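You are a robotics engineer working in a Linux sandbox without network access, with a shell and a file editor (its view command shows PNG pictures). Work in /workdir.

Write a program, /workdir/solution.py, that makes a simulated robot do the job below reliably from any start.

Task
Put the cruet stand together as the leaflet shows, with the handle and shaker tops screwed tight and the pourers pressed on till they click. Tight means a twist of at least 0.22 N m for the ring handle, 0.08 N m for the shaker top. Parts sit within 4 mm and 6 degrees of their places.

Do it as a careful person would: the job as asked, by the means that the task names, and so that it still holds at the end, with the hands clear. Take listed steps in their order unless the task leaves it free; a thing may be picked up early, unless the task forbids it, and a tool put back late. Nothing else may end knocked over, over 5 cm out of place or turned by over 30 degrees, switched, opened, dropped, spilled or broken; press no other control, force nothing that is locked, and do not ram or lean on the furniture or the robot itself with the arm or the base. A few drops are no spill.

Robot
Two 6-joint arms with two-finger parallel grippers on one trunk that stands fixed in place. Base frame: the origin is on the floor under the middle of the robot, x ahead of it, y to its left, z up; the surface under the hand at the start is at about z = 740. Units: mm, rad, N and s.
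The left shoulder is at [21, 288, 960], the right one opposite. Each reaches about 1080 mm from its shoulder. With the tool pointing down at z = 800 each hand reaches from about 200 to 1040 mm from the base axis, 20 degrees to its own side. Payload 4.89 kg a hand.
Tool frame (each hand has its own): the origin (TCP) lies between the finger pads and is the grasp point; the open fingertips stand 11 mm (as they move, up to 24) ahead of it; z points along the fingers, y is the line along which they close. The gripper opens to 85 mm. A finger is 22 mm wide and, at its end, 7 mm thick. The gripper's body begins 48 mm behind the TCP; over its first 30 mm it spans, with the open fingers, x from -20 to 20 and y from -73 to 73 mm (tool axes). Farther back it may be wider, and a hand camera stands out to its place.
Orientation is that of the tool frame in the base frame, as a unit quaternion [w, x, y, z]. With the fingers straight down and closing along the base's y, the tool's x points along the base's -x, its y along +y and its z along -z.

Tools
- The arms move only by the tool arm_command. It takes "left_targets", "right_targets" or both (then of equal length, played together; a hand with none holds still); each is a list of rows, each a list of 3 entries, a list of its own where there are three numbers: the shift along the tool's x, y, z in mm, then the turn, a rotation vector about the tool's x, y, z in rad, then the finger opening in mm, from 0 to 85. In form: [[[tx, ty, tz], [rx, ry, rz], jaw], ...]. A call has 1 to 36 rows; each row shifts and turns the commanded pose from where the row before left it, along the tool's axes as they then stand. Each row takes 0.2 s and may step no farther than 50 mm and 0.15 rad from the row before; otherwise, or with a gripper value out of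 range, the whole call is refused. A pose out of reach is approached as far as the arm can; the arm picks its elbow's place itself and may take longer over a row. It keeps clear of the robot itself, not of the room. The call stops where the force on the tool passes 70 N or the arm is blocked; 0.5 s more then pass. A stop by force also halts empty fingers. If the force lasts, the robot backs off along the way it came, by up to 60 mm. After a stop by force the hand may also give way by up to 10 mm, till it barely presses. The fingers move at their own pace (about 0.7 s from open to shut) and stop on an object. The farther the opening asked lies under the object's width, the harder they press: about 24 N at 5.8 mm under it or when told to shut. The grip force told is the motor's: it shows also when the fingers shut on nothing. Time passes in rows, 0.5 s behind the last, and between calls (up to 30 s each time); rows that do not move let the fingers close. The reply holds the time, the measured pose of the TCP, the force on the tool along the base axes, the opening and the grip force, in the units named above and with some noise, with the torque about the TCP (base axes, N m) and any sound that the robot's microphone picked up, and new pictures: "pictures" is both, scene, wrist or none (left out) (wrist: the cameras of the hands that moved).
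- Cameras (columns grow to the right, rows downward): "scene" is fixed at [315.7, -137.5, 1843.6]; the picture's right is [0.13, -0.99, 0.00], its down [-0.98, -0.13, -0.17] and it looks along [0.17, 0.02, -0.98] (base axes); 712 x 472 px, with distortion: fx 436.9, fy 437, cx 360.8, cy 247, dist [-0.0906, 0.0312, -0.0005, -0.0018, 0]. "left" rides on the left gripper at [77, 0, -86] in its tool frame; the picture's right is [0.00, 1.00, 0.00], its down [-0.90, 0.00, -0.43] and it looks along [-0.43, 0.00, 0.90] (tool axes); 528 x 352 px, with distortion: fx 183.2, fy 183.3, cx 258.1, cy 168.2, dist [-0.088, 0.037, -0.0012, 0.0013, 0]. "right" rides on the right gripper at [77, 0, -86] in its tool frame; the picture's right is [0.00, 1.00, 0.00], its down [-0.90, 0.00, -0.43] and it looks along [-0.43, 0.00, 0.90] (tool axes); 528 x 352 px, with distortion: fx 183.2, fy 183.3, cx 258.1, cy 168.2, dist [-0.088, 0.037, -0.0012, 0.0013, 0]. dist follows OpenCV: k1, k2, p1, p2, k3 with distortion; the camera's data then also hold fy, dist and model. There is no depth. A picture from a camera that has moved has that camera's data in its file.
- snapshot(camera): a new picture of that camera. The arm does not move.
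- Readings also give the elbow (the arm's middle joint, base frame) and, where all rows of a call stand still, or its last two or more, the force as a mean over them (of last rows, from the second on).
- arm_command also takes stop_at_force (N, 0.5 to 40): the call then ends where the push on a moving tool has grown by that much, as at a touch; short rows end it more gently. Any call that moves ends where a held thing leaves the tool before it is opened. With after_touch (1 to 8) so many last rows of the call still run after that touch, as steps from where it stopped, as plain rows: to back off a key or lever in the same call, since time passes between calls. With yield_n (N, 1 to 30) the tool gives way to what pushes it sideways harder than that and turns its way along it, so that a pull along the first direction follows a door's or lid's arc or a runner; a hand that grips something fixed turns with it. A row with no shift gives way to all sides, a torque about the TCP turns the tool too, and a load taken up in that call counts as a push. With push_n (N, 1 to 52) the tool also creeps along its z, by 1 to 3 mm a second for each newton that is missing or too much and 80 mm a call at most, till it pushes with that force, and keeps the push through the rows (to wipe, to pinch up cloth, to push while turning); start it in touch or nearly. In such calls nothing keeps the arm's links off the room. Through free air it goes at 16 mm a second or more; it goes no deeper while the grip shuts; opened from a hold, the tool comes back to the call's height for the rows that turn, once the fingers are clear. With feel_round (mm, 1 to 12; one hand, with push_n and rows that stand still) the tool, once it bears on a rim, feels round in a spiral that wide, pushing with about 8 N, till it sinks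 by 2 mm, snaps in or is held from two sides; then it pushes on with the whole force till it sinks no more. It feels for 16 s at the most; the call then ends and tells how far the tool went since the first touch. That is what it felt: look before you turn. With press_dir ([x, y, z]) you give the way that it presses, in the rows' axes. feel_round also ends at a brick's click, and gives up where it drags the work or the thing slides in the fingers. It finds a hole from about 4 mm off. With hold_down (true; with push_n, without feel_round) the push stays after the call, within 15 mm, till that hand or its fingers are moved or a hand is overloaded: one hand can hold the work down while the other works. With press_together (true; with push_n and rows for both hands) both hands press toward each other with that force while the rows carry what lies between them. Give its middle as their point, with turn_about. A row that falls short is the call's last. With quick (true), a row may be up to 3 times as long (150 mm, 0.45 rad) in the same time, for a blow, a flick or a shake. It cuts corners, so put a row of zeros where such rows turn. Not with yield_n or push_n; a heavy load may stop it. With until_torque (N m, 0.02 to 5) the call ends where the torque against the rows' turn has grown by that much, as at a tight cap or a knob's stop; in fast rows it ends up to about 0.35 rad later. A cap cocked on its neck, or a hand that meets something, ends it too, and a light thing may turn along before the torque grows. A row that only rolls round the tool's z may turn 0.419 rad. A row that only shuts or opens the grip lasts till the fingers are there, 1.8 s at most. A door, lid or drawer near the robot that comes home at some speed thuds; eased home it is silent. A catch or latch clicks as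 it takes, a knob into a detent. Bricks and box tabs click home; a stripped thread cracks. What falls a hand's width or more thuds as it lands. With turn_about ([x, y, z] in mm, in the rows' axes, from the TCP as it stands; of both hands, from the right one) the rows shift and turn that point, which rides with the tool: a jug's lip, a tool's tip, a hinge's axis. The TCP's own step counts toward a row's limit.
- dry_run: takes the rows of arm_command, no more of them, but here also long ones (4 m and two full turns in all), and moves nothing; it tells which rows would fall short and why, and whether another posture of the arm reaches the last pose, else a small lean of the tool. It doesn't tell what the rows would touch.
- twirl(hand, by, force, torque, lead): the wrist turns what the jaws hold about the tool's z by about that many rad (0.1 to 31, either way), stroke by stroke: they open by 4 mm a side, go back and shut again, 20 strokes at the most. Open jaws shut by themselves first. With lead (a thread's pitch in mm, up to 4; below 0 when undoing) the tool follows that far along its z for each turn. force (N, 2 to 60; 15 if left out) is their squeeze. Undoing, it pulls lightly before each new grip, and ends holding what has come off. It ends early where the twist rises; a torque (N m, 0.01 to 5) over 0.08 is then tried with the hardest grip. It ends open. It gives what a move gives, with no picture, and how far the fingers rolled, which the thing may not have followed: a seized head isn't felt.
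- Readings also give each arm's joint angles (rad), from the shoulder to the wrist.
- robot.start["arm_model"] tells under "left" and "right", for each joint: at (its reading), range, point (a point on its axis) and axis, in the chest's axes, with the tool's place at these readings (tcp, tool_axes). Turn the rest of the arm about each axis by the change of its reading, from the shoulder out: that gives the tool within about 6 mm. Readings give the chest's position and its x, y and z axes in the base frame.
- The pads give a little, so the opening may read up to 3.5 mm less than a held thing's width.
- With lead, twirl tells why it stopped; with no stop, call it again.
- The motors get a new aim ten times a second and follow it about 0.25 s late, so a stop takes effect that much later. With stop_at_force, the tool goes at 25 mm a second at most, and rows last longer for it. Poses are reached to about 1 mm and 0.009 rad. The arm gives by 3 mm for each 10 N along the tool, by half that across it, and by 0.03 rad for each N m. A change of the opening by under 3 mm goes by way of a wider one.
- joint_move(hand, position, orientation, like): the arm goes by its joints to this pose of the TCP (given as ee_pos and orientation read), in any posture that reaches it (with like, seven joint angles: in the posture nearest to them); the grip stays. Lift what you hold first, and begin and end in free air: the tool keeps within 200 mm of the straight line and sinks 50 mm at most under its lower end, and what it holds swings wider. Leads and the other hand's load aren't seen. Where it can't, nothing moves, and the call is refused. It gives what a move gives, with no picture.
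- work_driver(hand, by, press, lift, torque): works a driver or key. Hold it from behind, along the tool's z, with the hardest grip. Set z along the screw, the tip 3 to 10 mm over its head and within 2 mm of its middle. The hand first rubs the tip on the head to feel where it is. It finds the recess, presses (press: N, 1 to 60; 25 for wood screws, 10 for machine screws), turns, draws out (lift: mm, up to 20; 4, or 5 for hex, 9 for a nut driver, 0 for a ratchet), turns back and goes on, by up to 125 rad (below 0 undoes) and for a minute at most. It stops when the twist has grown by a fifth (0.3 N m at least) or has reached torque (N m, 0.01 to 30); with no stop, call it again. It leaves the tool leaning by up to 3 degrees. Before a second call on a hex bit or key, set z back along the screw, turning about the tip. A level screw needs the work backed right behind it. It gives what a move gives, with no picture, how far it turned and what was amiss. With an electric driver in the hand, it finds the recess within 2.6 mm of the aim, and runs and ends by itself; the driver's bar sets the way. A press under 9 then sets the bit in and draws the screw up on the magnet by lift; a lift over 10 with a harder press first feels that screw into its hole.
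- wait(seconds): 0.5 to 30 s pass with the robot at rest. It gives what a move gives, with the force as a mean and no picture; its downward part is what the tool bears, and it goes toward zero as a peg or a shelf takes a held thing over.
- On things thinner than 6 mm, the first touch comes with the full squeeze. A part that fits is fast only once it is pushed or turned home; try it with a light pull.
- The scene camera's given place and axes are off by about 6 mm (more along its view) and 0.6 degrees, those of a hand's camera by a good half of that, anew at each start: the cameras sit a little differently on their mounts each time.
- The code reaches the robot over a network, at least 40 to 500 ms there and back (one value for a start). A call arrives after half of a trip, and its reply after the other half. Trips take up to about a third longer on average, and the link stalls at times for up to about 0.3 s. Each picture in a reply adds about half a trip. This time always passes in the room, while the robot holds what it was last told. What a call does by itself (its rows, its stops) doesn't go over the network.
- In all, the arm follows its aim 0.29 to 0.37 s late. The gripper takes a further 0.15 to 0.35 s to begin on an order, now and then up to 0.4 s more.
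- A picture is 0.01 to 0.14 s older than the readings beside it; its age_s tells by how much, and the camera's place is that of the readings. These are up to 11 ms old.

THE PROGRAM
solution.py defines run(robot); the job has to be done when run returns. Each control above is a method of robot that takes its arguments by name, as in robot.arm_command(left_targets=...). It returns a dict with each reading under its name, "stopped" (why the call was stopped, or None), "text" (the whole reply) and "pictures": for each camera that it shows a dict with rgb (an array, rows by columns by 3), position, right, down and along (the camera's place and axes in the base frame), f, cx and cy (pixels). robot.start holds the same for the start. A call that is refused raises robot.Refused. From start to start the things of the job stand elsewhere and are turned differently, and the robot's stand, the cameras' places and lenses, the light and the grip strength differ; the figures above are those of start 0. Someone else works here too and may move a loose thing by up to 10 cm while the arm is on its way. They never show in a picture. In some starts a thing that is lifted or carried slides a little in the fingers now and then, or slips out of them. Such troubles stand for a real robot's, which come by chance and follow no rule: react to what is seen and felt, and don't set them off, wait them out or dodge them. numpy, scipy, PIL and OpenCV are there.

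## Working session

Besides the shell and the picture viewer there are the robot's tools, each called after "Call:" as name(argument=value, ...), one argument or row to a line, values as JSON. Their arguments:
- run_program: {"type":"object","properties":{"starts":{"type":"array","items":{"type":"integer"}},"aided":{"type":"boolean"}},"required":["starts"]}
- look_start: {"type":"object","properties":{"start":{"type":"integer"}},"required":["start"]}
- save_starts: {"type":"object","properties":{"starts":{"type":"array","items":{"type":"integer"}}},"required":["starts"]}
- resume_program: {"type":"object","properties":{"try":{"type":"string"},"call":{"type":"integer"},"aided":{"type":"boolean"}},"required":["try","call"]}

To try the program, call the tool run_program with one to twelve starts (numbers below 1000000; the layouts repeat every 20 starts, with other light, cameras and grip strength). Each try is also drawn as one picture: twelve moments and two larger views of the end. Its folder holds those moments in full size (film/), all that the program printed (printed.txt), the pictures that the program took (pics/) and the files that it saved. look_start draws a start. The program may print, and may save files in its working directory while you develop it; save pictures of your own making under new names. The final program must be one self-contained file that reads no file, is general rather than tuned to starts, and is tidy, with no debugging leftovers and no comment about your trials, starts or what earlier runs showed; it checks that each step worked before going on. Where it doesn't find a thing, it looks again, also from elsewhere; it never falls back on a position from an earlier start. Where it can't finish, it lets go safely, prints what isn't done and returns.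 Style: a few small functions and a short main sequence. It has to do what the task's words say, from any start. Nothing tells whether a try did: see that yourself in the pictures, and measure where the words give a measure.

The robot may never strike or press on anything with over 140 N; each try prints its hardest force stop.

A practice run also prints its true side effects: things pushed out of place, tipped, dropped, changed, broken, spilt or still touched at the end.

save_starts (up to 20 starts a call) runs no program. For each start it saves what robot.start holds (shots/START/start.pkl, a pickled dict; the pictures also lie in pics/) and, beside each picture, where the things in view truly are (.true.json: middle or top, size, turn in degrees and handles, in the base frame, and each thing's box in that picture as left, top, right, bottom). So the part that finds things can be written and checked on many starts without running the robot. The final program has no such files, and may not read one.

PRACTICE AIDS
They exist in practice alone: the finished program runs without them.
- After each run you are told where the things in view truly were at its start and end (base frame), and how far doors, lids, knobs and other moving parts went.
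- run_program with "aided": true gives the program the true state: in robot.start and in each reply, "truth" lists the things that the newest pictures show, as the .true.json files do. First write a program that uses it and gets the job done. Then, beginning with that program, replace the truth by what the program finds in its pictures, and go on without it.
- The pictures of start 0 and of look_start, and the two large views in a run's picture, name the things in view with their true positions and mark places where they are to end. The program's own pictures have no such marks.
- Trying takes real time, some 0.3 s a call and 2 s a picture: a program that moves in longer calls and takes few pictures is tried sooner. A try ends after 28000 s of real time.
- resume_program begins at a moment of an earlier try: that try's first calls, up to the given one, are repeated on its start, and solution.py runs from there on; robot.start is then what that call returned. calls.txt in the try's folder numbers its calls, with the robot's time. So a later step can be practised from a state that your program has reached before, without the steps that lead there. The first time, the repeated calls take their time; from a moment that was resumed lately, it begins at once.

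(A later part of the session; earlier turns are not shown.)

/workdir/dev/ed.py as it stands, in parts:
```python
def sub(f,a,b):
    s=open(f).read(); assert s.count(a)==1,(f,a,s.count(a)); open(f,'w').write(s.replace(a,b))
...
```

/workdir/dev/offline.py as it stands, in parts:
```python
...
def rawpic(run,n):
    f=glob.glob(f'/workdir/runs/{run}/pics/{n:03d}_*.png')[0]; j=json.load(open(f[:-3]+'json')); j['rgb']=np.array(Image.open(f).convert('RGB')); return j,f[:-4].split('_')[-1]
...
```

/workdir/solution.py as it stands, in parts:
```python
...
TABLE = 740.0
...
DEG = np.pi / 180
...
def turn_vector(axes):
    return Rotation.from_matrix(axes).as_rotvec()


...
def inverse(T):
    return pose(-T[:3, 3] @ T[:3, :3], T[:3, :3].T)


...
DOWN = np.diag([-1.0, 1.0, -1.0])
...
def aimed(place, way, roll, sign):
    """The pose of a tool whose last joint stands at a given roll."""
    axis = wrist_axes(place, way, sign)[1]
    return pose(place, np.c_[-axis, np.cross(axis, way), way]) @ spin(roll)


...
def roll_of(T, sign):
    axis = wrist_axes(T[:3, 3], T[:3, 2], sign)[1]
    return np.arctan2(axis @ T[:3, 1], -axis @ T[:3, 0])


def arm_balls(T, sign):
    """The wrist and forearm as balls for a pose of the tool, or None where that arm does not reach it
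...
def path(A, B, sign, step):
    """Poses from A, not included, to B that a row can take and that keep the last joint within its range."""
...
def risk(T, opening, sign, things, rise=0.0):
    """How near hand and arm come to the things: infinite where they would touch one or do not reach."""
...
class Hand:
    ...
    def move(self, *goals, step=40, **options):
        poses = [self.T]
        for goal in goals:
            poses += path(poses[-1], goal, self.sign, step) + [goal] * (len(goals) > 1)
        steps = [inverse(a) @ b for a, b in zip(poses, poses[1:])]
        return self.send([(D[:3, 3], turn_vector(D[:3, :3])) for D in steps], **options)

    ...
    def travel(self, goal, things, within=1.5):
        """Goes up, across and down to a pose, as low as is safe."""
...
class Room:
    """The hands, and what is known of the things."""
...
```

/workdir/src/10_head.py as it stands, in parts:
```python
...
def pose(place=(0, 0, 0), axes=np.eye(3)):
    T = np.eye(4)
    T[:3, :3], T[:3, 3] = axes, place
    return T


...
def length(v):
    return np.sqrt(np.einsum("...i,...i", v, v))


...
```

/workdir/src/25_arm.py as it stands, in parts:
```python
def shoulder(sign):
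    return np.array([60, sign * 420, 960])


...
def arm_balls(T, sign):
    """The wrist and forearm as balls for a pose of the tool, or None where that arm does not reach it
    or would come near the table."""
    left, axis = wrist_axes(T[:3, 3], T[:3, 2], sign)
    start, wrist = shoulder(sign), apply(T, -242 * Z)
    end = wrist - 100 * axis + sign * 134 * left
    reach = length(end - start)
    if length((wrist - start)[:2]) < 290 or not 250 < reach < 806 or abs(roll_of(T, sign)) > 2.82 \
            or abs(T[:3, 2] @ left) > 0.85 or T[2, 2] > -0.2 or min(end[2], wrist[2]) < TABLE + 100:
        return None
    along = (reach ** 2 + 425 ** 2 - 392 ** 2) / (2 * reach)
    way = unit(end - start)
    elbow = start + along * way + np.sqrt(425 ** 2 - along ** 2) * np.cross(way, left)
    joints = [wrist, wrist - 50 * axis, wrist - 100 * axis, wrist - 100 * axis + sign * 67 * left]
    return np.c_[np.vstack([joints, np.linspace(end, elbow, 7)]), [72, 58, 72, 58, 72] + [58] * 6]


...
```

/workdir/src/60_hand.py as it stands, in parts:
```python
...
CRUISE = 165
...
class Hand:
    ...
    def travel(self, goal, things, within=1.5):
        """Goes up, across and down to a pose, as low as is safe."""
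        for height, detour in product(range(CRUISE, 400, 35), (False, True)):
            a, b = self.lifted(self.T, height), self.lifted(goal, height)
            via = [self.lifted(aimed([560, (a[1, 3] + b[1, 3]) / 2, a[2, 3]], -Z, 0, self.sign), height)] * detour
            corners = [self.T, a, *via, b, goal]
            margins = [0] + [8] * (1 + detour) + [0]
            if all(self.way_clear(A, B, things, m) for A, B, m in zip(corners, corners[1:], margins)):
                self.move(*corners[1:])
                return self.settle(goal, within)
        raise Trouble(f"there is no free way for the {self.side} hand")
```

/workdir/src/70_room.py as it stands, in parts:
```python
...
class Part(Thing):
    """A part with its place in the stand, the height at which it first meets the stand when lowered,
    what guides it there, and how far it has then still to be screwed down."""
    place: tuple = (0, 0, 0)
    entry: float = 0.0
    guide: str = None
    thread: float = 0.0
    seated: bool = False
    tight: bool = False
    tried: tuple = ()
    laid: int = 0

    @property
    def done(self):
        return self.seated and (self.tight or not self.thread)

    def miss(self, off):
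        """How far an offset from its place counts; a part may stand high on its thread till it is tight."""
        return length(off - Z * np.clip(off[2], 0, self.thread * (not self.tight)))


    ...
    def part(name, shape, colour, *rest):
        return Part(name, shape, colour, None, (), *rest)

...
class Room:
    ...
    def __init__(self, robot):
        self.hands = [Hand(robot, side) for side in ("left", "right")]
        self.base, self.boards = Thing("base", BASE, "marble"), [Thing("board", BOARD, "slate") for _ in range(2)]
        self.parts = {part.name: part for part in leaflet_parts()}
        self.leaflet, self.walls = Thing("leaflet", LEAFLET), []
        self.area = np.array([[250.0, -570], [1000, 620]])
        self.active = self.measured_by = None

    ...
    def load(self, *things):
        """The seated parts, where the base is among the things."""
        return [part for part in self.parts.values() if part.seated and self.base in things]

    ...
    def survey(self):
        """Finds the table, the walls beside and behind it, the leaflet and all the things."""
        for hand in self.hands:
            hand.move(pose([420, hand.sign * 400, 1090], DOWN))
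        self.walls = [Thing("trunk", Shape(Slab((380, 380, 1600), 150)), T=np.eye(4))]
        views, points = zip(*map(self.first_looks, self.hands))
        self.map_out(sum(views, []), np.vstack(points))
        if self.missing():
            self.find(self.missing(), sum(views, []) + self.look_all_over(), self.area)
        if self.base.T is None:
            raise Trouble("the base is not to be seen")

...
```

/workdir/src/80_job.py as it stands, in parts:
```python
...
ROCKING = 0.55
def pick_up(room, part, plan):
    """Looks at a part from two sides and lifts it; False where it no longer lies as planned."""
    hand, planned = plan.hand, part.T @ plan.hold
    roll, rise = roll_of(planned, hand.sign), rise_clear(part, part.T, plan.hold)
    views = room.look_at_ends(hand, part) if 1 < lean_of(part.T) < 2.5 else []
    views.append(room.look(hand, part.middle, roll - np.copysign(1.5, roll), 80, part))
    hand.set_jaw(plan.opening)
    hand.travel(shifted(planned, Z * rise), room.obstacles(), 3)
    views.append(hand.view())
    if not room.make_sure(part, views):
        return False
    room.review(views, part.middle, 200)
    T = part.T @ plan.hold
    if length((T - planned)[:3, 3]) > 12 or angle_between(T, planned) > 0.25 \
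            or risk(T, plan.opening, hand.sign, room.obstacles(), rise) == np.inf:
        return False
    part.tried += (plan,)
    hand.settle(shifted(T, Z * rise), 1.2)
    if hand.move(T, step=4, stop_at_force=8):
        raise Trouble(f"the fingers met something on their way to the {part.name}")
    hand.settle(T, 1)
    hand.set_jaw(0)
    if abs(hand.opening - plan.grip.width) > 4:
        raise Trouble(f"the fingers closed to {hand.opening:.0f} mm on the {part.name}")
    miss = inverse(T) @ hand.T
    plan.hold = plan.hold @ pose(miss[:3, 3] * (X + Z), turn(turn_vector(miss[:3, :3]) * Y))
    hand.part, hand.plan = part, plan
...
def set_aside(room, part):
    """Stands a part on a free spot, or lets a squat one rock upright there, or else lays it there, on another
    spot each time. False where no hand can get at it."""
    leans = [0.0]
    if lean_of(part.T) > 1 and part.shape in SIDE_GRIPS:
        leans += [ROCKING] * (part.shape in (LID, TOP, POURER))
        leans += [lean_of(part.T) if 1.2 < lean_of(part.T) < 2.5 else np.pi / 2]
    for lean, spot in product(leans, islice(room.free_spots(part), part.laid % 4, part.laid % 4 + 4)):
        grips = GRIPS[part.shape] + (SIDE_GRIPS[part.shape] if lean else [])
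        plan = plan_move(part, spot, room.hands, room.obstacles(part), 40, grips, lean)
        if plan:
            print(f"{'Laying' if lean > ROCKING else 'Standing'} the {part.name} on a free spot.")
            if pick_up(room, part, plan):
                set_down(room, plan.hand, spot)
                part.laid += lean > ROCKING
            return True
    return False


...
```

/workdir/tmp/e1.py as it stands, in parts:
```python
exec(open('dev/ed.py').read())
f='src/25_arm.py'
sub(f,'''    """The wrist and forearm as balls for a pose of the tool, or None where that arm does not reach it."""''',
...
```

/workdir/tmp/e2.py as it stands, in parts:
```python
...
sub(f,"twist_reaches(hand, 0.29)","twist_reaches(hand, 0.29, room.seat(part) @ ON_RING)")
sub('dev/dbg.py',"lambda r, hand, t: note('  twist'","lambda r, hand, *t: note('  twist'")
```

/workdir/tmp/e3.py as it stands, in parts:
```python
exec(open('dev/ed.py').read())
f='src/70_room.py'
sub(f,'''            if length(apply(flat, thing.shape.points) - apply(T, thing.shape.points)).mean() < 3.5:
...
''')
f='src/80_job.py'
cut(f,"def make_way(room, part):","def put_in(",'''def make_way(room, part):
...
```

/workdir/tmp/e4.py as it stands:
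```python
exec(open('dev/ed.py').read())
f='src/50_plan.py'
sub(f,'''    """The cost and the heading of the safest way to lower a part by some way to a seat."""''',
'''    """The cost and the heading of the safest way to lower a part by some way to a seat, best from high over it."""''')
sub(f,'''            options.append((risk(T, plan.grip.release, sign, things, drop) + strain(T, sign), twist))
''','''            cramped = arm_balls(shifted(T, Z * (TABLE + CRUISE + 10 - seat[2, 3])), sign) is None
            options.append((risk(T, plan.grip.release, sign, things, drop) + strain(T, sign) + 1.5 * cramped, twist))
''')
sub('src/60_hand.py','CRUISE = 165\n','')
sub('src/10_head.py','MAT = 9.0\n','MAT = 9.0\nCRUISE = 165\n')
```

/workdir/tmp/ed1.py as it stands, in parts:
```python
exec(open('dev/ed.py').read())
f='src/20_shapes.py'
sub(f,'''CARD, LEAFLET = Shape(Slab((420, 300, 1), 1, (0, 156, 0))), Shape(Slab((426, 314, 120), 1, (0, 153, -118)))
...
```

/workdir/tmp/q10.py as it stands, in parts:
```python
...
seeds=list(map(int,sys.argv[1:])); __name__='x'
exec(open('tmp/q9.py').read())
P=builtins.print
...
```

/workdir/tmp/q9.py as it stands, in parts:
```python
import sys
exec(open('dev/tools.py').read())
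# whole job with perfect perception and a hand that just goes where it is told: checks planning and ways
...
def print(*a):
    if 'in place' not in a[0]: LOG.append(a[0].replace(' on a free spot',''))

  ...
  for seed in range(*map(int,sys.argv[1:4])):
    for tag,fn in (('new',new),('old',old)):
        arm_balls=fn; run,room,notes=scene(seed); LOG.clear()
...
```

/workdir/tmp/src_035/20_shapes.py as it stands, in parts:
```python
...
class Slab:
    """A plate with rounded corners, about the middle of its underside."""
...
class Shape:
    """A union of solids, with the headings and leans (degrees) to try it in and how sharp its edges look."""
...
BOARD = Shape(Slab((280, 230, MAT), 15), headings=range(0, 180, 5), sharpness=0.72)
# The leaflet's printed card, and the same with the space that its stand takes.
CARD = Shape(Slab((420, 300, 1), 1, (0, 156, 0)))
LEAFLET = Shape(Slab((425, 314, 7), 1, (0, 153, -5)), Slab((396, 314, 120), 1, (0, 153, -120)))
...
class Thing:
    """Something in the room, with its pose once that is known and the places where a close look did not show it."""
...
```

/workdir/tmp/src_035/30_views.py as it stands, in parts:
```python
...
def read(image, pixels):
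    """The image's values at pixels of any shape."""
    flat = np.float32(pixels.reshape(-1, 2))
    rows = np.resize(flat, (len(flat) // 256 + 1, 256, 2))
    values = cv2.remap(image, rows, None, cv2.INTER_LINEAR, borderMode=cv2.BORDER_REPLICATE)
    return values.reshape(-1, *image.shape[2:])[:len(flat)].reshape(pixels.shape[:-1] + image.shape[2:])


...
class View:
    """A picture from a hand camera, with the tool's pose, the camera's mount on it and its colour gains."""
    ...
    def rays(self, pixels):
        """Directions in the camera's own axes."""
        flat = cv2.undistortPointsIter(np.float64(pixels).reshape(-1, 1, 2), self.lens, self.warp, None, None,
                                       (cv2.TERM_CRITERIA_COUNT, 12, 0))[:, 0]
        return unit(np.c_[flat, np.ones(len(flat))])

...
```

```bash
cd /workdir; cp tmp/solution_036.py solution.py; ls runs/039_start2/pics runs/039_start2/film; python3 - <<'E'
import cv2,glob,numpy as np
fs=sorted(f for f in glob.glob('runs/039_start2/pics/*.png') if '000_' not in f)+['runs/039_start2/pics/000_scene.png']
ims=[cv2.resize(cv2.imread(f),(712,472)) for f in fs]; f=sorted(glob.glob('runs/036_start450/film/*'))[0]; ims.append(cv2.resize(cv2.imread(f),(712,472)))
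cv2.imwrite('tmp/a.png',np.vstack([np.hstack(ims[:2]),np.hstack(ims[2:4])]))
E
```

```text
runs/039_start2/film:
00_0s.png
01_5s.png
02_5s.png
03_11s.png
04_11s.png
05_17s.png
06_17s.png
07_22s.png
08_22s.png
09_30s.png
10_30s.png
11_30s.png

runs/039_start2/pics:
000_left.json
000_left.png
000_right.json
000_right.png
000_scene.json
000_scene.png
085_left.json
085_left.png
171_right.json
171_right.png
```

View /workdir/tmp/a.png

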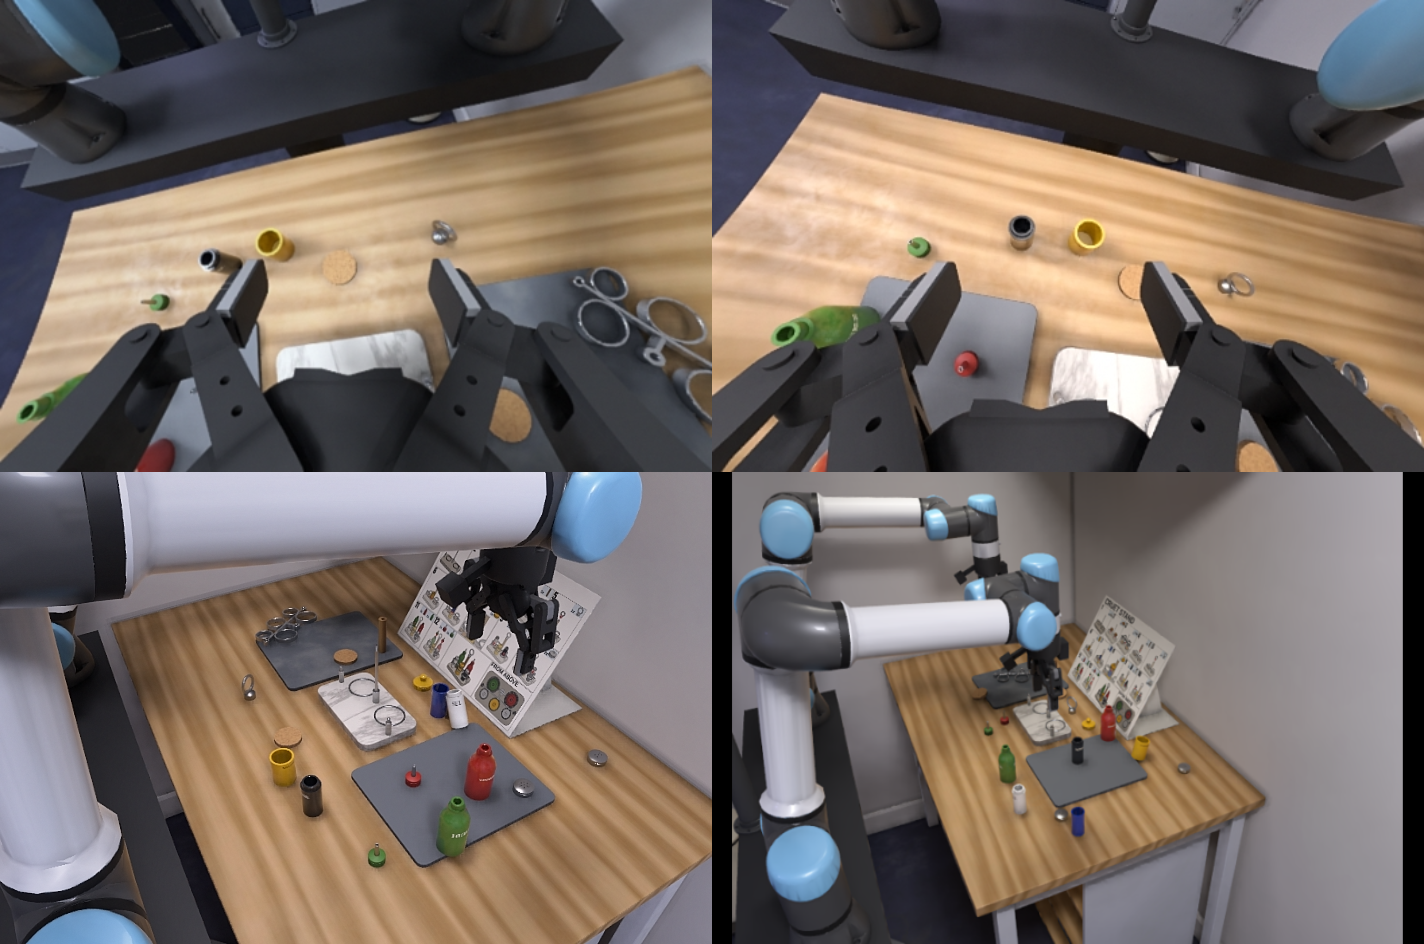

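```bash
cd /workdir; cat > tmp/q11.py <<'E'
exec(open('dev/offline.py').read())
def hit(n,u,v,z):
    j,_=rawpic('039_start2',n); T=pose(j['position'],np.c_[j['right'],j['down'],j['along']]); V=View(j,T,85,np.eye(4))
    d=V.rays(np.array([[u*528/712,v*352/472]]))[0]@T[:3,:3].T; return (T[:3,3]+d*(z-T[2,3])/d[2]).round()
for z in (780,797):
    print(z,'corners',hit(85,22,187,z),hit(85,622,38,z),hit(171,58,33,z),hit(171,691,187,z),'mast',hit(85,277,35,z),hit(171,421,30,z),'mast edge',hit(85,257,38,z),hit(85,297,32,z))
import pickle
for n in range(20):
    s=pickle.load(open(f'shots/{n}/start.pkl','rb')); print(n,np.round(s['pictures']['scene']['position']),s['chest position'],end=' | ')
E
python3 tmp/q11.py
```

```text
780 corners [ 147. -575.  780.] [134. 575. 780.] [ 138. -594.  780.] [133. 604. 780.] mast [-119.  -10.  780.] [-137.    8.  780.] mast edge [-128.  -58.  780.] [-109.   37.  780.]
797 corners [ 164. -540.  797.] [152. 551. 797.] [ 156. -570.  797.] [151. 568. 797.] mast [-88.  -4. 797.] [-105.    2.  797.] mast edge [-97. -49. 797.] [-79.  41. 797.]
0 [ 316. -138. 1844.] [0.2, -0.1, 959.9] | 1 [ -519. -1393.  2089.] [0.0, 0.0, 960.0] | 2 [ 158. -706. 1460.] [-0.1, -0.1, 960.0] | 3 [ 218.   63. 1821.] [-0.0, 0.1, 959.9] | 4 [ 154.  -70. 1836.] [-0.1, -0.2, 960.2] | 5 [ 263. -349. 1677.] [-0.0, 0.1, 959.9] | 6 [  -85. -1525.  2282.] [-0.2, -0.1, 960.1] | 7 [ 161.  213. 1834.] [-0.0, -0.1, 960.0] | 8 [ 175.  -57. 2199.] [0.1, 0.2, 960.0] | 9 [  44. -767. 1240.] [-0.0, 0.0, 960.0] | 10 [ 506.  104. 1812.] [-0.0, -0.1, 960.1] | 11 [ 112. -599. 1387.] [0.1, -0.1, 960.0] | 12 [ 176. -979. 1622.] [-0.1, -0.1, 960.0] | 13 [ 164. -370. 1618.] [-0.0, 0.1, 959.9] | 14 [ 269.  314. 1787.] [0.1, 0.2, 960.0] | 15 [ 323.  226. 1823.] [0.1, -0.0, 959.9] | 16 [  118. -1026.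  1377.] [-0.1, 0.1, 960.0] | 17 [ 176. -688. 1397.] [-0.1, -0.0, 960.0] | 18 [ 278. -945. 1562.] [0.1, 0.2, 960.1] | 19 [ 294.  -23. 1910.] [-0.1, 0.0, 960.0] | 
```

```bash
cd /workdir; cat > tmp/e6.py <<'E'
exec(open('dev/ed.py').read())
exec(open('tmp/e4.py').read())
f='src/20_shapes.py'
sub(f,"# The leaflet's printed card","# The beam that carries the arms, and the mast on it.\nTRUNK = Shape(Slab((340, 1160, 805)), Slab((220, 220, 1600), 100))\n# The leaflet's printed card")
f='src/70_room.py'
sub(f,'''        self.walls = [Thing("trunk", Shape(Slab((380, 380, 1600), 150)), T=np.eye(4))]\n''','')
sub(f,'''Thing("leaflet", LEAFLET), []''','''Thing("leaflet", LEAFLET), [Thing("trunk", TRUNK, T=np.eye(4))]''')
sub(f,"    laid: int = 0","    moved: int = 0")
f='src/25_arm.py'
sub(f,'''    reach = length(end - start)
    if length((wrist - start)[:2]) < 290 or''','''    reach, room = length(end - start), min(length((wrist - shoulder(side))[:2]) for side in (-1, 1))
    if room < 290 or''')
f='src/60_hand.py'
sub(f,'''        """Goes up, across and down to a pose, as low as is safe."""
        for height, detour in product(range(CRUISE, 400, 35), (False, True)):
''','''        """Goes up, across and down to a pose, as low as is safe. Only a high way may pass close to something."""
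        ways = [(height, 8) for height in range(CRUISE, 400, 35)] + [(270, 0)]
        for (height, margin), detour in product(ways, (False, True)):
''')
sub(f,"margins = [0] + [8] * (1 + detour) + [0]","margins = [0] + [margin] * (1 + detour) + [0]")
f='src/80_job.py'
sub(f,"part.laid % 4, part.laid % 4 + 4","part.moved % 5, part.moved % 5 + 4")
sub(f,"part.laid += lean > ROCKING","part.moved += 1")
sub(f,"    part.tried += (plan,)\n    hand.settle","    hand.settle")
sub(f,"    hand, planned = plan.hand, part.T @ plan.hold\n","    part.tried += (plan,)\n    hand, planned = plan.hand, part.T @ plan.hold\n")
for f in ('dev/tools.py','dev/dbg.py','dev/offline.py'):
    s=open(f).read().replace('Shape(Slab((380, 380, 1600), 150))','TRUNK'); open(f,'w').write(s)
s=open('tmp/q9.py').read().replace("(('new',new),('old',old))","(('new',new),)"); open('tmp/q9.py','w').write(s)
E
python3 tmp/e6.py; awk 'length>120' src/*.py; sed -n '/^def arm_balls/,/^def path/p' src/25_arm.py
(OMP_NUM_THREADS=1 python3 tmp/q10.py 2 4 42 48 16 19 > tmp/q2a.txt 2>&1 &) ; OMP_NUM_THREADS=1 python3 tmp/q10.py 6 35 50 15 43 > tmp/q2b.txt 2>&1; sleep 25; cat tmp/q2a.txt tmp/q2b.txt
```

```text
def arm_balls(T, sign):
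    """The wrist and forearm as balls for a pose of the tool, or None where that arm does not reach it
    or would come near the table."""
    left, axis = wrist_axes(T[:3, 3], T[:3, 2], sign)
    start, wrist = shoulder(sign), apply(T, -242 * Z)
    end = wrist - 100 * axis + sign * 134 * left
    reach, room = length(end - start), min(length((wrist - shoulder(side))[:2]) for side in (-1, 1))
    if room < 290 or not 250 < reach < 806 or abs(roll_of(T, sign)) > 2.82 \
            or abs(T[:3, 2] @ left) > 0.85 or T[2, 2] > -0.2 or min(end[2], wrist[2]) < TABLE + 100:
        return None
    along = (reach ** 2 + 425 ** 2 - 392 ** 2) / (2 * reach)
    way = unit(end - start)
    elbow = start + along * way + np.sqrt(425 ** 2 - along ** 2) * np.cross(way, left)
    joints = [wrist, wrist - 50 * axis, wrist - 100 * axis, wrist - 100 * axis + sign * 67 * left]
    return np.c_[np.vstack([joints, np.linspace(end, elbow, 7)]), [72, 58, 72, 58, 72] + [58] * 6]


def path(A, B, sign, step):
2 ok ['Standing the salt shaker.', 'Standing the pepper shaker.', 'Standing the green cruet.', 'Standing the green pourer.']
4 ok ['Standing the liner.', 'Standing the pepper shaker.', 'Laying the red cruet.', 'Standing the red cruet.', 'Standing the red pourer.']
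42 ok ['Standing the stem.', 'Standing the salt shaker.', 'Standing the red cruet.', 'Standing the green pourer.']
48 ok ['Laying the stem.', 'Standing the stem.', 'Standing the pepper shaker.', 'Standing the salt shaker.', 'Standing the pepper top.']
16 no hand can get at the green pourer ['assemble', 'bring', 'plan_step', 'make_way'] base [655.   218.12 816.5 ] -64 area [ 250. -415. 1040.  775.] leaflet [836.85 175.96]
   part green pourer [979.49 -59.76 750.89] 108
    near [('table', np.float64(0.0)), ('wall', np.float64(55.4)), ('leaflet', np.float64(18.9))]
19 no hand can get at the stem ['assemble', 'bring', 'plan_step', 'make_way'] base [555.29 166.28 816.5 ] -43 area [ 225. -415.  990.  775.] leaflet [788.78 160.09]
   part stem [522.9  282.96 749.  ] 90
    near [('table', np.float64(0.0)), ('board', np.float64(10.4)), ('base', np.float64(8.6)), ('left coaster', np.float64(21.6)), ('gallery', np.float64(37.0))]
6 ok ['Standing the red cruet.', 'Standing the pepper shaker.', 'Standing the green cruet.']
35 ok ['Standing the right coaster.', 'Standing the pepper shaker.', 'Standing the pepper top.', 'Standing the red cruet.']
50 ok ['Standing the left coaster.', 'Standing the right coaster.', 'Standing the stem.', 'Standing the pot.', 'Standing the red cruet.', 'Laying the lid.', 'Standing the lid.', 'Standing the pepper top.', 'Standing the green cruet.']
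15 ok ['Standing the right coaster.', 'Standing the lid.', 'Standing the red cruet.', 'Standing the green pourer.']
43 ok ['Standing the left coaster.', 'Standing the right coaster.', 'Standing the right coaster.', 'Standing the right coaster.', 'Laying the stem.', 'Standing the stem.', 'Standing the salt shaker.', 'Standing the red pourer.']
```

```bash
cd /workdir; cat > dev/ex16.py <<'E'


def run(robot):
    rng = np.random.default_rng(1)
    room = Room(robot)
    room.walls += [Thing("table", Shape(Slab((770, 1200, 40))), "wood", pose([605, 80, TABLE - 40]))]
    for hand in room.hands: hand.move(pose([420, hand.sign * 400, 1090], DOWN))
    for hand in room.hands:
        s, side = hand.sign, hand.side
        other = room.hands[s > 0]; other.move(pose([420, -480 if s > 0 else 440, 1090], DOWN))
        hand.move(aimed([520, 0, 930] + Y * s * 100, -Z, 0, s)); n = bad = 0
        real = hand.T; got = []
        hand.move = lambda *g, **k: got.append(g); hand.settle = lambda *a: None
        while n < 170:
            tilt, a = rng.choice([0, 12, 25, 45, 60]) * DEG, rng.uniform(0, 7)
            way = np.array([np.sin(tilt) * np.cos(a), np.sin(tilt) * np.sin(a), -np.cos(tilt)])
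            T = aimed(np.array([rng.uniform(250, 520), rng.uniform(-430, 560), rng.uniform(775, 900)]), way, rng.uniform(-2.8, 2.8), s)
            if risk(T, 85, s, room.walls, 60) == np.inf: continue
            n += 1; got.clear()
            try: hand.travel(T, room.walls)
            except Trouble: print(side, 'no way', T[:3, 3].round(), way.round(2)); continue
            poses = [real]
            for g in got[0]: poses += path(poses[-1], g, s, 90)
            poses = poses[::len(poses) // 34 + 1] + poses[-1:]
            rows = [[list(D[:3, 3]), list(turn_vector(D[:3, :3])), 85] for D in (inverse(a) @ b for a, b in zip(poses, poses[1:]))]
            r = robot.dry_run(**{side + '_targets': rows})
            if 'every row is in reach' not in r['text']:
                bad += 1; b = arm_balls(T, s)
                print(side, T[:3, 3].round(), way.round(2), 'roll %.1f' % roll_of(T, s), 'wrist', b[0, :3].round(), 'reach %.0f' % length(b[4, :3] - shoulder(s)), len(rows), r['text'][:170].replace('\n', ' '))
        print(side, bad, 'of', n)
        del hand.move, hand.settle
E
cat src/*.py dev/ex16.py > solution.py
(OMP_NUM_THREADS=1 timeout 900 python3 tmp/q9.py 54 400 1 > tmp/q2a.txt 2>&1 &); sleep 1
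```

```text
(no output)
```

Call:
run_program(
  starts=[2],
  aided=true,
)

```text
start 2: the program ran to its end; ended at 48 s after 346 calls; force stops 0; side effects: none; picture: runs/040_start2/film.png
truly, at the start (base frame, mm): marble cruet base middle [586.0, 50.0, 816.0], turned -90.0 degrees; ring gallery middle [576.0, 423.0, 753.0], turned -141.0 degrees; wooden stem middle [722.0, 214.0, 791.0], turned -91.0 degrees; cork coaster middle [420.0, 54.0, 744.0], turned 128.0 degrees; green oil cruet middle [539.0, -303.0, 800.0], turned 3.0 degrees; cork coaster middle [636.0, 228.0, 753.0], turned -102.0 degrees; red vinegar cruet middle [644.0, -234.0, 800.0], turned -180.0 degrees; white salt shaker middle [723.0, -65.0, 778.0], turned 156.0 degrees; black pepper shaker middle [387.0, -127.0, 775.0], turned -85.0 degrees; yellow mustard pot middle [374.0, -37.0, 767.0], turned -155.0 degrees; blue pot liner middle [712.0, -23.0, 772.0], turned -175.0 degrees; yellow pot lid middle [737.0, 69.0, 754.0], turned -29.0 degrees; ring handle middle [403.0, 214.0, 768.0], turned 36.0 degrees; green pourer middle [428.0, -266.0, 760.0], turned -133.0 degrees; red pourer middle [561.0, -162.0, 769.0], turned 95.0 degrees; shaker top middle [888.0, -279.0, 747.0], turned -34.0 degrees
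truly, at the end (base frame, mm): marble cruet base middle [586.0, 50.0, 816.0], turned -90.0 degrees; ring gallery middle [576.0, 423.0, 753.0], turned -141.0 degrees; wooden stem middle [722.0, 214.0, 791.0], turned -91.0 degrees; cork coaster middle [420.0, 54.0, 744.0], turned 128.0 degrees; green oil cruet middle [539.0, -303.0, 800.0], turned 3.0 degrees; cork coaster middle [636.0, 228.0, 753.0], turned -102.0 degrees; red vinegar cruet middle [644.0, -234.0, 800.0], turned -180.0 degrees; white salt shaker middle [723.0, -65.0, 778.0], turned 156.0 degrees; black pepper shaker middle [387.0, -127.0, 775.0], turned -85.0 degrees; yellow mustard pot middle [374.0, -37.0, 767.0], turned -155.0 degrees; blue pot liner middle [712.0, -23.0, 772.0], turned -175.0 degrees; yellow pot lid middle [737.0, 69.0, 754.0], turned -29.0 degrees; ring handle middle [403.0, 214.0, 768.0], turned 36.0 degrees; green pourer middle [428.0, -266.0, 760.0], turned -133.0 degrees; red pourer middle [561.0, -162.0, 769.0], turned 95.0 degrees; shaker top middle [888.0, -279.0, 747.0], turned -34.0 degrees
17, 18 (row 15: the arm would meet the other arm; short by 20.0 mm and 0.087 rad; another posture of the arm reaches the last pose
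left [ 427. -425.  839.] [-0.   -0.21 -0.98] roll 1.3 wrist [ 427. -374. 1076.] reach 772 19 left hand would fall short: row 17, 18, 19 (row 17: the arm would meet the other arm; short by 19.0 mm and 0.07 rad; another posture of the arm reaches the last pose)
left [ 257. -291.  812.] [-0.38  0.19 -0.91] roll -0.9 wrist [ 349. -337. 1031.] reach 714 10 left hand would fall short: row 8, 9, 10 (row 8: the arm would meet the other arm; short by 13.0 mm and 0.0 rad; no clear posture reaches the last pose from here; it does
left 6 of 170
right [371. 391. 791.] [-0.41  0.11 -0.91] roll 2.1 wrist [ 470.  365. 1011.] reach 780 17 right hand would fall short: row 14, 15 (row 14: the arm would meet the other arm; short by 41.0 mm and 0.14 rad; another posture of the arm reaches the last pose)
right [319. 253. 791.] [-0.32 -0.28 -0.91] roll 0.1 wrist [ 397.  320. 1010.] reach 717 10 right hand would fall short: row 8, 9, 10 (row 8: the arm would meet the other arm; short by 62.0 mm and 0.0 rad; another posture of the arm reaches the last pose)
right [419. 477. 823.] [-0.07  0.42 -0.91] roll 1.8 wrist [ 435.  376. 1042.] reach 777 14 right hand would fall short: row 10, 11, 12, 13, 14 (row 10: the arm would meet the other arm; short by 25.0 mm and 0.052 rad; no clear posture reaches the last pose from
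right [308. 446. 782.] [-0.2   0.06 -0.98] roll -0.9 wrist [ 357.  433. 1019.] reach 796 18 right hand would fall short: row 13, 14, 15, 16, 17, 18 (row 13: the arm would meet the other arm; short by 15.0 mm and 0.035 rad; another posture of the arm reaches the 
right [398. 371. 806.] [ 0. -0. -1.] roll -2.3 wrist [ 398.  371. 1048.] reach 755 27 right hand would fall short: row 22, 23, 24, 25, 26, 27 (row 22: the arm would meet the other arm; short by 11.0 mm and 0.052 rad; no clear posture reaches the last pose 
right [400. 330. 838.] [-0. -0. -1.] roll -1.6 wrist [ 400.  330. 1080.] reach 722 21 right hand would fall short: row 19, 20, 21 (row 19: the arm would meet the other arm; short by 12.0 mm and 0.052 rad; no clear posture reaches the last pose from here; i
right [ 258. -336.  816.] [-0.51  0.7  -0.5 ] roll -2.3 wrist [ 380. -506.  937.] reach 260 17 right hand would fall short: row 14, 15, 16, 17 (row 14: the arm would meet the robot's body; short by 16.0 mm and 0.087 rad; another posture of the arm reaches the last 
right 7 of 170
```

```bash
cd /workdir; ls; ls src runs | tail -40; cat tmp/q2a.txt | grep -v 'new ok [0-9]* \[\]' | head -30; wc -l tmp/q2a.txt
```

```text
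__pycache__
dev
mk.sh
pics
runs
shots
solution.py
src
start0
tmp
034_start19
035_start412
035_start413
035_start414
035_start415
035_start416
035_start417
035_start418
035_start419
035_start420
035_start421
035_start423
035_start430
036_start414
036_start442
036_start444
036_start445
036_start446
036_start447
036_start448
036_start449
036_start450
036_start451
036_start454
036_start458
037_start447
039_start2
040_start2

src:
10_head.py
20_shapes.py
25_arm.py
30_views.py
40_calib.py
45_find.py
50_plan.py
60_hand.py
70_room.py
80_job.py
5 tmp/q2a.txt
```

```bash
cd /workdir; cat src/10_head.py src/25_arm.py
```

```text
"""Puts the cruet stand together as its leaflet shows.

The hand cameras are calibrated on the leaflet, the parts are found by fitting their outlines to several
pictures, and each part is then picked, checked in the hand, lowered by feel, fastened and checked in its place.
Lengths are in mm, angles in rad, forces in N; a pose is a 4 x 4 matrix.
"""
from collections import Counter
from contextlib import suppress
from copy import copy
from dataclasses import dataclass
from functools import lru_cache
from itertools import combinations, islice, product

import cv2
import numpy as np
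from scipy.optimize import least_squares, linprog
from scipy.spatial.transform import Rotation

TABLE = 740.0
MAT = 9.0
CRUISE = 165
X, Y, Z = np.eye(3)
DEG = np.pi / 180


class Trouble(Exception):
    """A step did not go as planned."""


# ---------------------------------------------------------------------------------------------- poses

def turn(vector):
    return Rotation.from_rotvec(vector).as_matrix()


def turn_vector(axes):
    return Rotation.from_matrix(axes).as_rotvec()


def pose(place=(0, 0, 0), axes=np.eye(3)):
    T = np.eye(4)
    T[:3, :3], T[:3, 3] = axes, place
    return T


def spin(angle):
    return pose(axes=turn(Z * angle))


def shifted(T, by):
    return pose(T[:3, 3] + by, T[:3, :3])


def apply(T, points):
    return (np.reshape(points, (-1, 3)) @ T[:3, :3].T + T[:3, 3]).reshape(np.shape(points))


def inverse(T):
    return pose(-T[:3, 3] @ T[:3, :3], T[:3, :3].T)


def length(v):
    return np.sqrt(np.einsum("...i,...i", v, v))


def unit(v):
    return v / np.maximum(length(v), 1e-9)[..., None]


def wrap(angle):
    return (angle + np.pi) % (2 * np.pi) - np.pi


def swing(a, b):
    """The turn vector of the least turn that takes direction a to direction b."""
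    across = np.cross(a, b)
    return unit(across) * np.arctan2(length(across), a @ b)


def lean_of(T):
    return np.arccos(np.clip(T[2, 2], -1, 1))


def upright(T, about):
    return pose(apply(T, about), turn(swing(T[:3, 2], Z)) @ T[:3, :3]) @ pose(-about)


def standing(T, place):
    """The upright pose at a place with the heading of T."""
    return pose(place, upright(T, 0 * Z)[:3, :3])


def angle_between(A, B):
    return length(turn_vector(A[:3, :3].T @ B[:3, :3]))


def shoulder(sign):
    return np.array([60, sign * 420, 960])


def wrist_axes(place, way, sign):
    """The axes of the elbow and of the middle wrist joint for a tool at a place that points a given way."""
    out = (place - 242 * way - shoulder(sign))[:2]
    heading = np.arctan2(out[1], out[0]) + sign * np.arcsin(134 / max(length(out), 134))
    left = np.array([-np.sin(heading), np.cos(heading), 0])
    return left, unit(np.cross(way, left))


def aimed(place, way, roll, sign):
    """The pose of a tool whose last joint stands at a given roll."""
    axis = wrist_axes(place, way, sign)[1]
    return pose(place, np.c_[-axis, np.cross(axis, way), way]) @ spin(roll)


def rolled(T, roll, sign):
    return aimed(T[:3, 3], T[:3, 2], roll, sign)


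def roll_of(T, sign):
    axis = wrist_axes(T[:3, 3], T[:3, 2], sign)[1]
    return np.arctan2(axis @ T[:3, 1], -axis @ T[:3, 0])


def arm_balls(T, sign):
    """The wrist and forearm as balls for a pose of the tool, or None where that arm does not reach it
    or would come near the table."""
    left, axis = wrist_axes(T[:3, 3], T[:3, 2], sign)
    start, wrist = shoulder(sign), apply(T, -242 * Z)
    end = wrist - 100 * axis + sign * 134 * left
    reach, room = length(end - start), min(length((wrist - shoulder(side))[:2]) for side in (-1, 1))
    if room < 290 or not 250 < reach < 806 or abs(roll_of(T, sign)) > 2.82 \
            or abs(T[:3, 2] @ left) > 0.85 or T[2, 2] > -0.2 or min(end[2], wrist[2]) < TABLE + 100:
        return None
    along = (reach ** 2 + 425 ** 2 - 392 ** 2) / (2 * reach)
    way = unit(end - start)
    elbow = start + along * way + np.sqrt(425 ** 2 - along ** 2) * np.cross(way, left)
    joints = [wrist, wrist - 50 * axis, wrist - 100 * axis, wrist - 100 * axis + sign * 67 * left]
    return np.c_[np.vstack([joints, np.linspace(end, elbow, 7)]), [72, 58, 72, 58, 72] + [58] * 6]


def path(A, B, sign, step):
    """Poses from A, not included, to B that a row can take and that keep the last joint within its range."""
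    a, b = (np.r_[T[:3, 3], swing(-Z, T[:3, 2]), roll_of(T, sign)] for T in (A, B))
    count = int(length((b - a)[:3]) / step) + 1
    while True:
        poses = [aimed(v[:3], -turn(v[3:6])[:, 2], v[6], sign) for v in np.linspace(a, b, count + 1)]
        most = max(map(angle_between, poses, poses[1:]))
        if most < 0.145:
            return poses[1:]
        count = int(count * most / 0.14) + 1
        if count > 150:
            raise Trouble("the wrist cannot turn that way")
```

```bash
cd /workdir; cat src/60_hand.py; cat tmp/q2a.txt; ps aux | grep q9 | head
```

```text
# ----------------------------------------------------------------------------------------------- moving

STILL = [0.0, 0.0, 0.0]


class Hand:
    """One arm with its gripper and camera."""

    def __init__(self, robot, side):
        self.robot, self.side, self.sign = robot, side, 1 if side == "left" else -1
        self.jaw, self.gain, self.shyness, self.heard = 85.0, 1.0, 0.0, ""
        self.part = self.plan = None
        self.take(robot.start)
        camera = robot.start["pictures"][side]
        self.mount = inverse(self.T) @ pose(camera["position"], np.c_[camera["right"], camera["down"], camera["along"]])

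    def take(self, reply):
        w, *xyz = reply[self.side + "_orientation"]
        self.T = pose(reply[self.side + "_ee_pos"], Rotation.from_quat([*xyz, w]).as_matrix())
        self.opening, self.moment = reply[self.side + "_opening"], np.array(reply[self.side + "_moment"])
        self.force = np.array(reply.get(self.side + "_mean force", reply[self.side + "_force"]))
        self.picture = reply["pictures"].get(self.side)
        self.heard += "".join(line for line in reply["text"].splitlines() if "heard" in line)

    @property
    def roll(self):
        return roll_of(self.T, self.sign)

    def holds(self):
        return self.part is not None and abs(self.opening - self.plan.grip.width) < 5

    def send(self, rows, **options):
        """Plays rows of (shift, turn). Gives True where a limit that was asked for ended them."""
        for first in range(0, len(rows), 36):
            targets = [[list(shift), list(roll), self.jaw] for shift, roll in rows[first:first + 36]]
            reply = self.robot.arm_command(**{self.side + "_targets": targets}, **options)
            self.take(reply)
            why = reply["stopped"]
            if why and ("asked" in why or "feel_round" in options and "limit" not in why and self.holds()):
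                return True
            if why and ("left the tool" not in why or self.part):
                raise Trouble(f"the {self.side} hand was stopped: {why}")
        return False

    def pause(self, rows=1, **options):
        return self.send([(STILL, STILL)] * rows, **options)

    def set_jaw(self, opening):
        self.jaw = float(opening)
        self.pause(2)

    def move(self, *goals, step=40, **options):
        poses = [self.T]
        for goal in goals:
            poses += path(poses[-1], goal, self.sign, step) + [goal] * (len(goals) > 1)
        steps = [inverse(a) @ b for a, b in zip(poses, poses[1:])]
        return self.send([(D[:3, 3], turn_vector(D[:3, :3])) for D in steps], **options)

    def settle(self, goal, within=0.8):
        """Takes out what the arm missed a pose by. It overshoots small steps, so they are made short."""
        for _ in range(3):
            miss = inverse(self.T) @ goal
            shift, roll = miss[:3, 3], turn_vector(miss[:3, :3])
            if length(shift) > 15:
                raise Trouble(f"the {self.side} hand does not reach its place")
            if length(shift * [1, 1, 0.7]) < within and length(roll) < within / 60:
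                return
            self.send([(shift - unit(shift) * min(0.6, length(shift) / 3), roll * 0.5 * (length(roll) > 0.008))])

    def twist(self, angle, step, **options):
        count = int(abs(angle) / step) + 1
        return self.send([(STILL, Z * angle / count)] * count, **options)

    def view(self):
        self.pause(pictures="wrist")
        return View(self.picture, self.T, self.opening, self.mount, self.gain)

    def balls(self, T):
        """The balls of hand, arm and load at a pose, or None where it is out of reach."""
        balls = placed_balls(T, self.opening, self.sign)
        if balls is None or self.part is None:
            return balls
        load = apply(T @ inverse(self.plan.hold), self.part.shape.points[::4])
        return np.vstack([balls, np.c_[load, np.full(len(load), 2)]])

    def lifted(self, T, height):
        """The pose over T with hand and load at a height, drawn toward the shoulder where it is out of reach."""
        low = np.vstack(hand_balls(round(self.opening)))[:, :3]
        if self.part:
            low = np.vstack([low, apply(inverse(self.plan.hold), self.part.shape.points)])
        T = shifted(T, Z * max(0, TABLE + height - apply(T, low)[:, 2].min()))
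        inward = unit((shoulder(self.sign) - T[:3, 3]) * [1, 1, 0])
        for back in range(0, 150, 15):
            if arm_balls(shifted(T, inward * back), self.sign) is not None:
                return shifted(T, inward * back)
        return T

    def way_clear(self, A, B, things, margin):
        if length((A - B)[:2, 3]) < 3 and angle_between(A, B) < 0.03:
            return True
        balls = [self.balls(T) for T in path(A, B, self.sign, 25)]
        return all(b is not None for b in balls) and least_gaps(things, np.vstack(balls)).min() > margin

    def travel(self, goal, things, within=1.5):
        """Goes up, across and down to a pose, as low as is safe. Only a high way may pass close to something."""
        ways = [(height, 8) for height in range(CRUISE, 400, 35)] + [(270, 0)]
        for (height, margin), detour in product(ways, (False, True)):
            a, b = self.lifted(self.T, height), self.lifted(goal, height)
            via = [self.lifted(aimed([560, (a[1, 3] + b[1, 3]) / 2, a[2, 3]], -Z, 0, self.sign), height)] * detour
            corners = [self.T, a, *via, b, goal]
            margins = [0] + [margin] * (1 + detour) + [0]
            if all(self.way_clear(A, B, things, m) for A, B, m in zip(corners, corners[1:], margins)):
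                self.move(*corners[1:])
                return self.settle(goal, within)
        raise Trouble(f"there is no free way for the {self.side} hand")
54 new ok 5 []
55 new ok 4 []
56 new ok 7 []
57 new ok 5 []
58 new ok 3 []
59 new ok 3 []
agent     5516  0.0  0.0   7696  3188 ?        S    17:52   0:00 timeout 900 python3 tmp/q9.py 54 400 1
agent     5595  0.0  0.0   4320  2668 ?        S    17:55   0:00 grep q9
```

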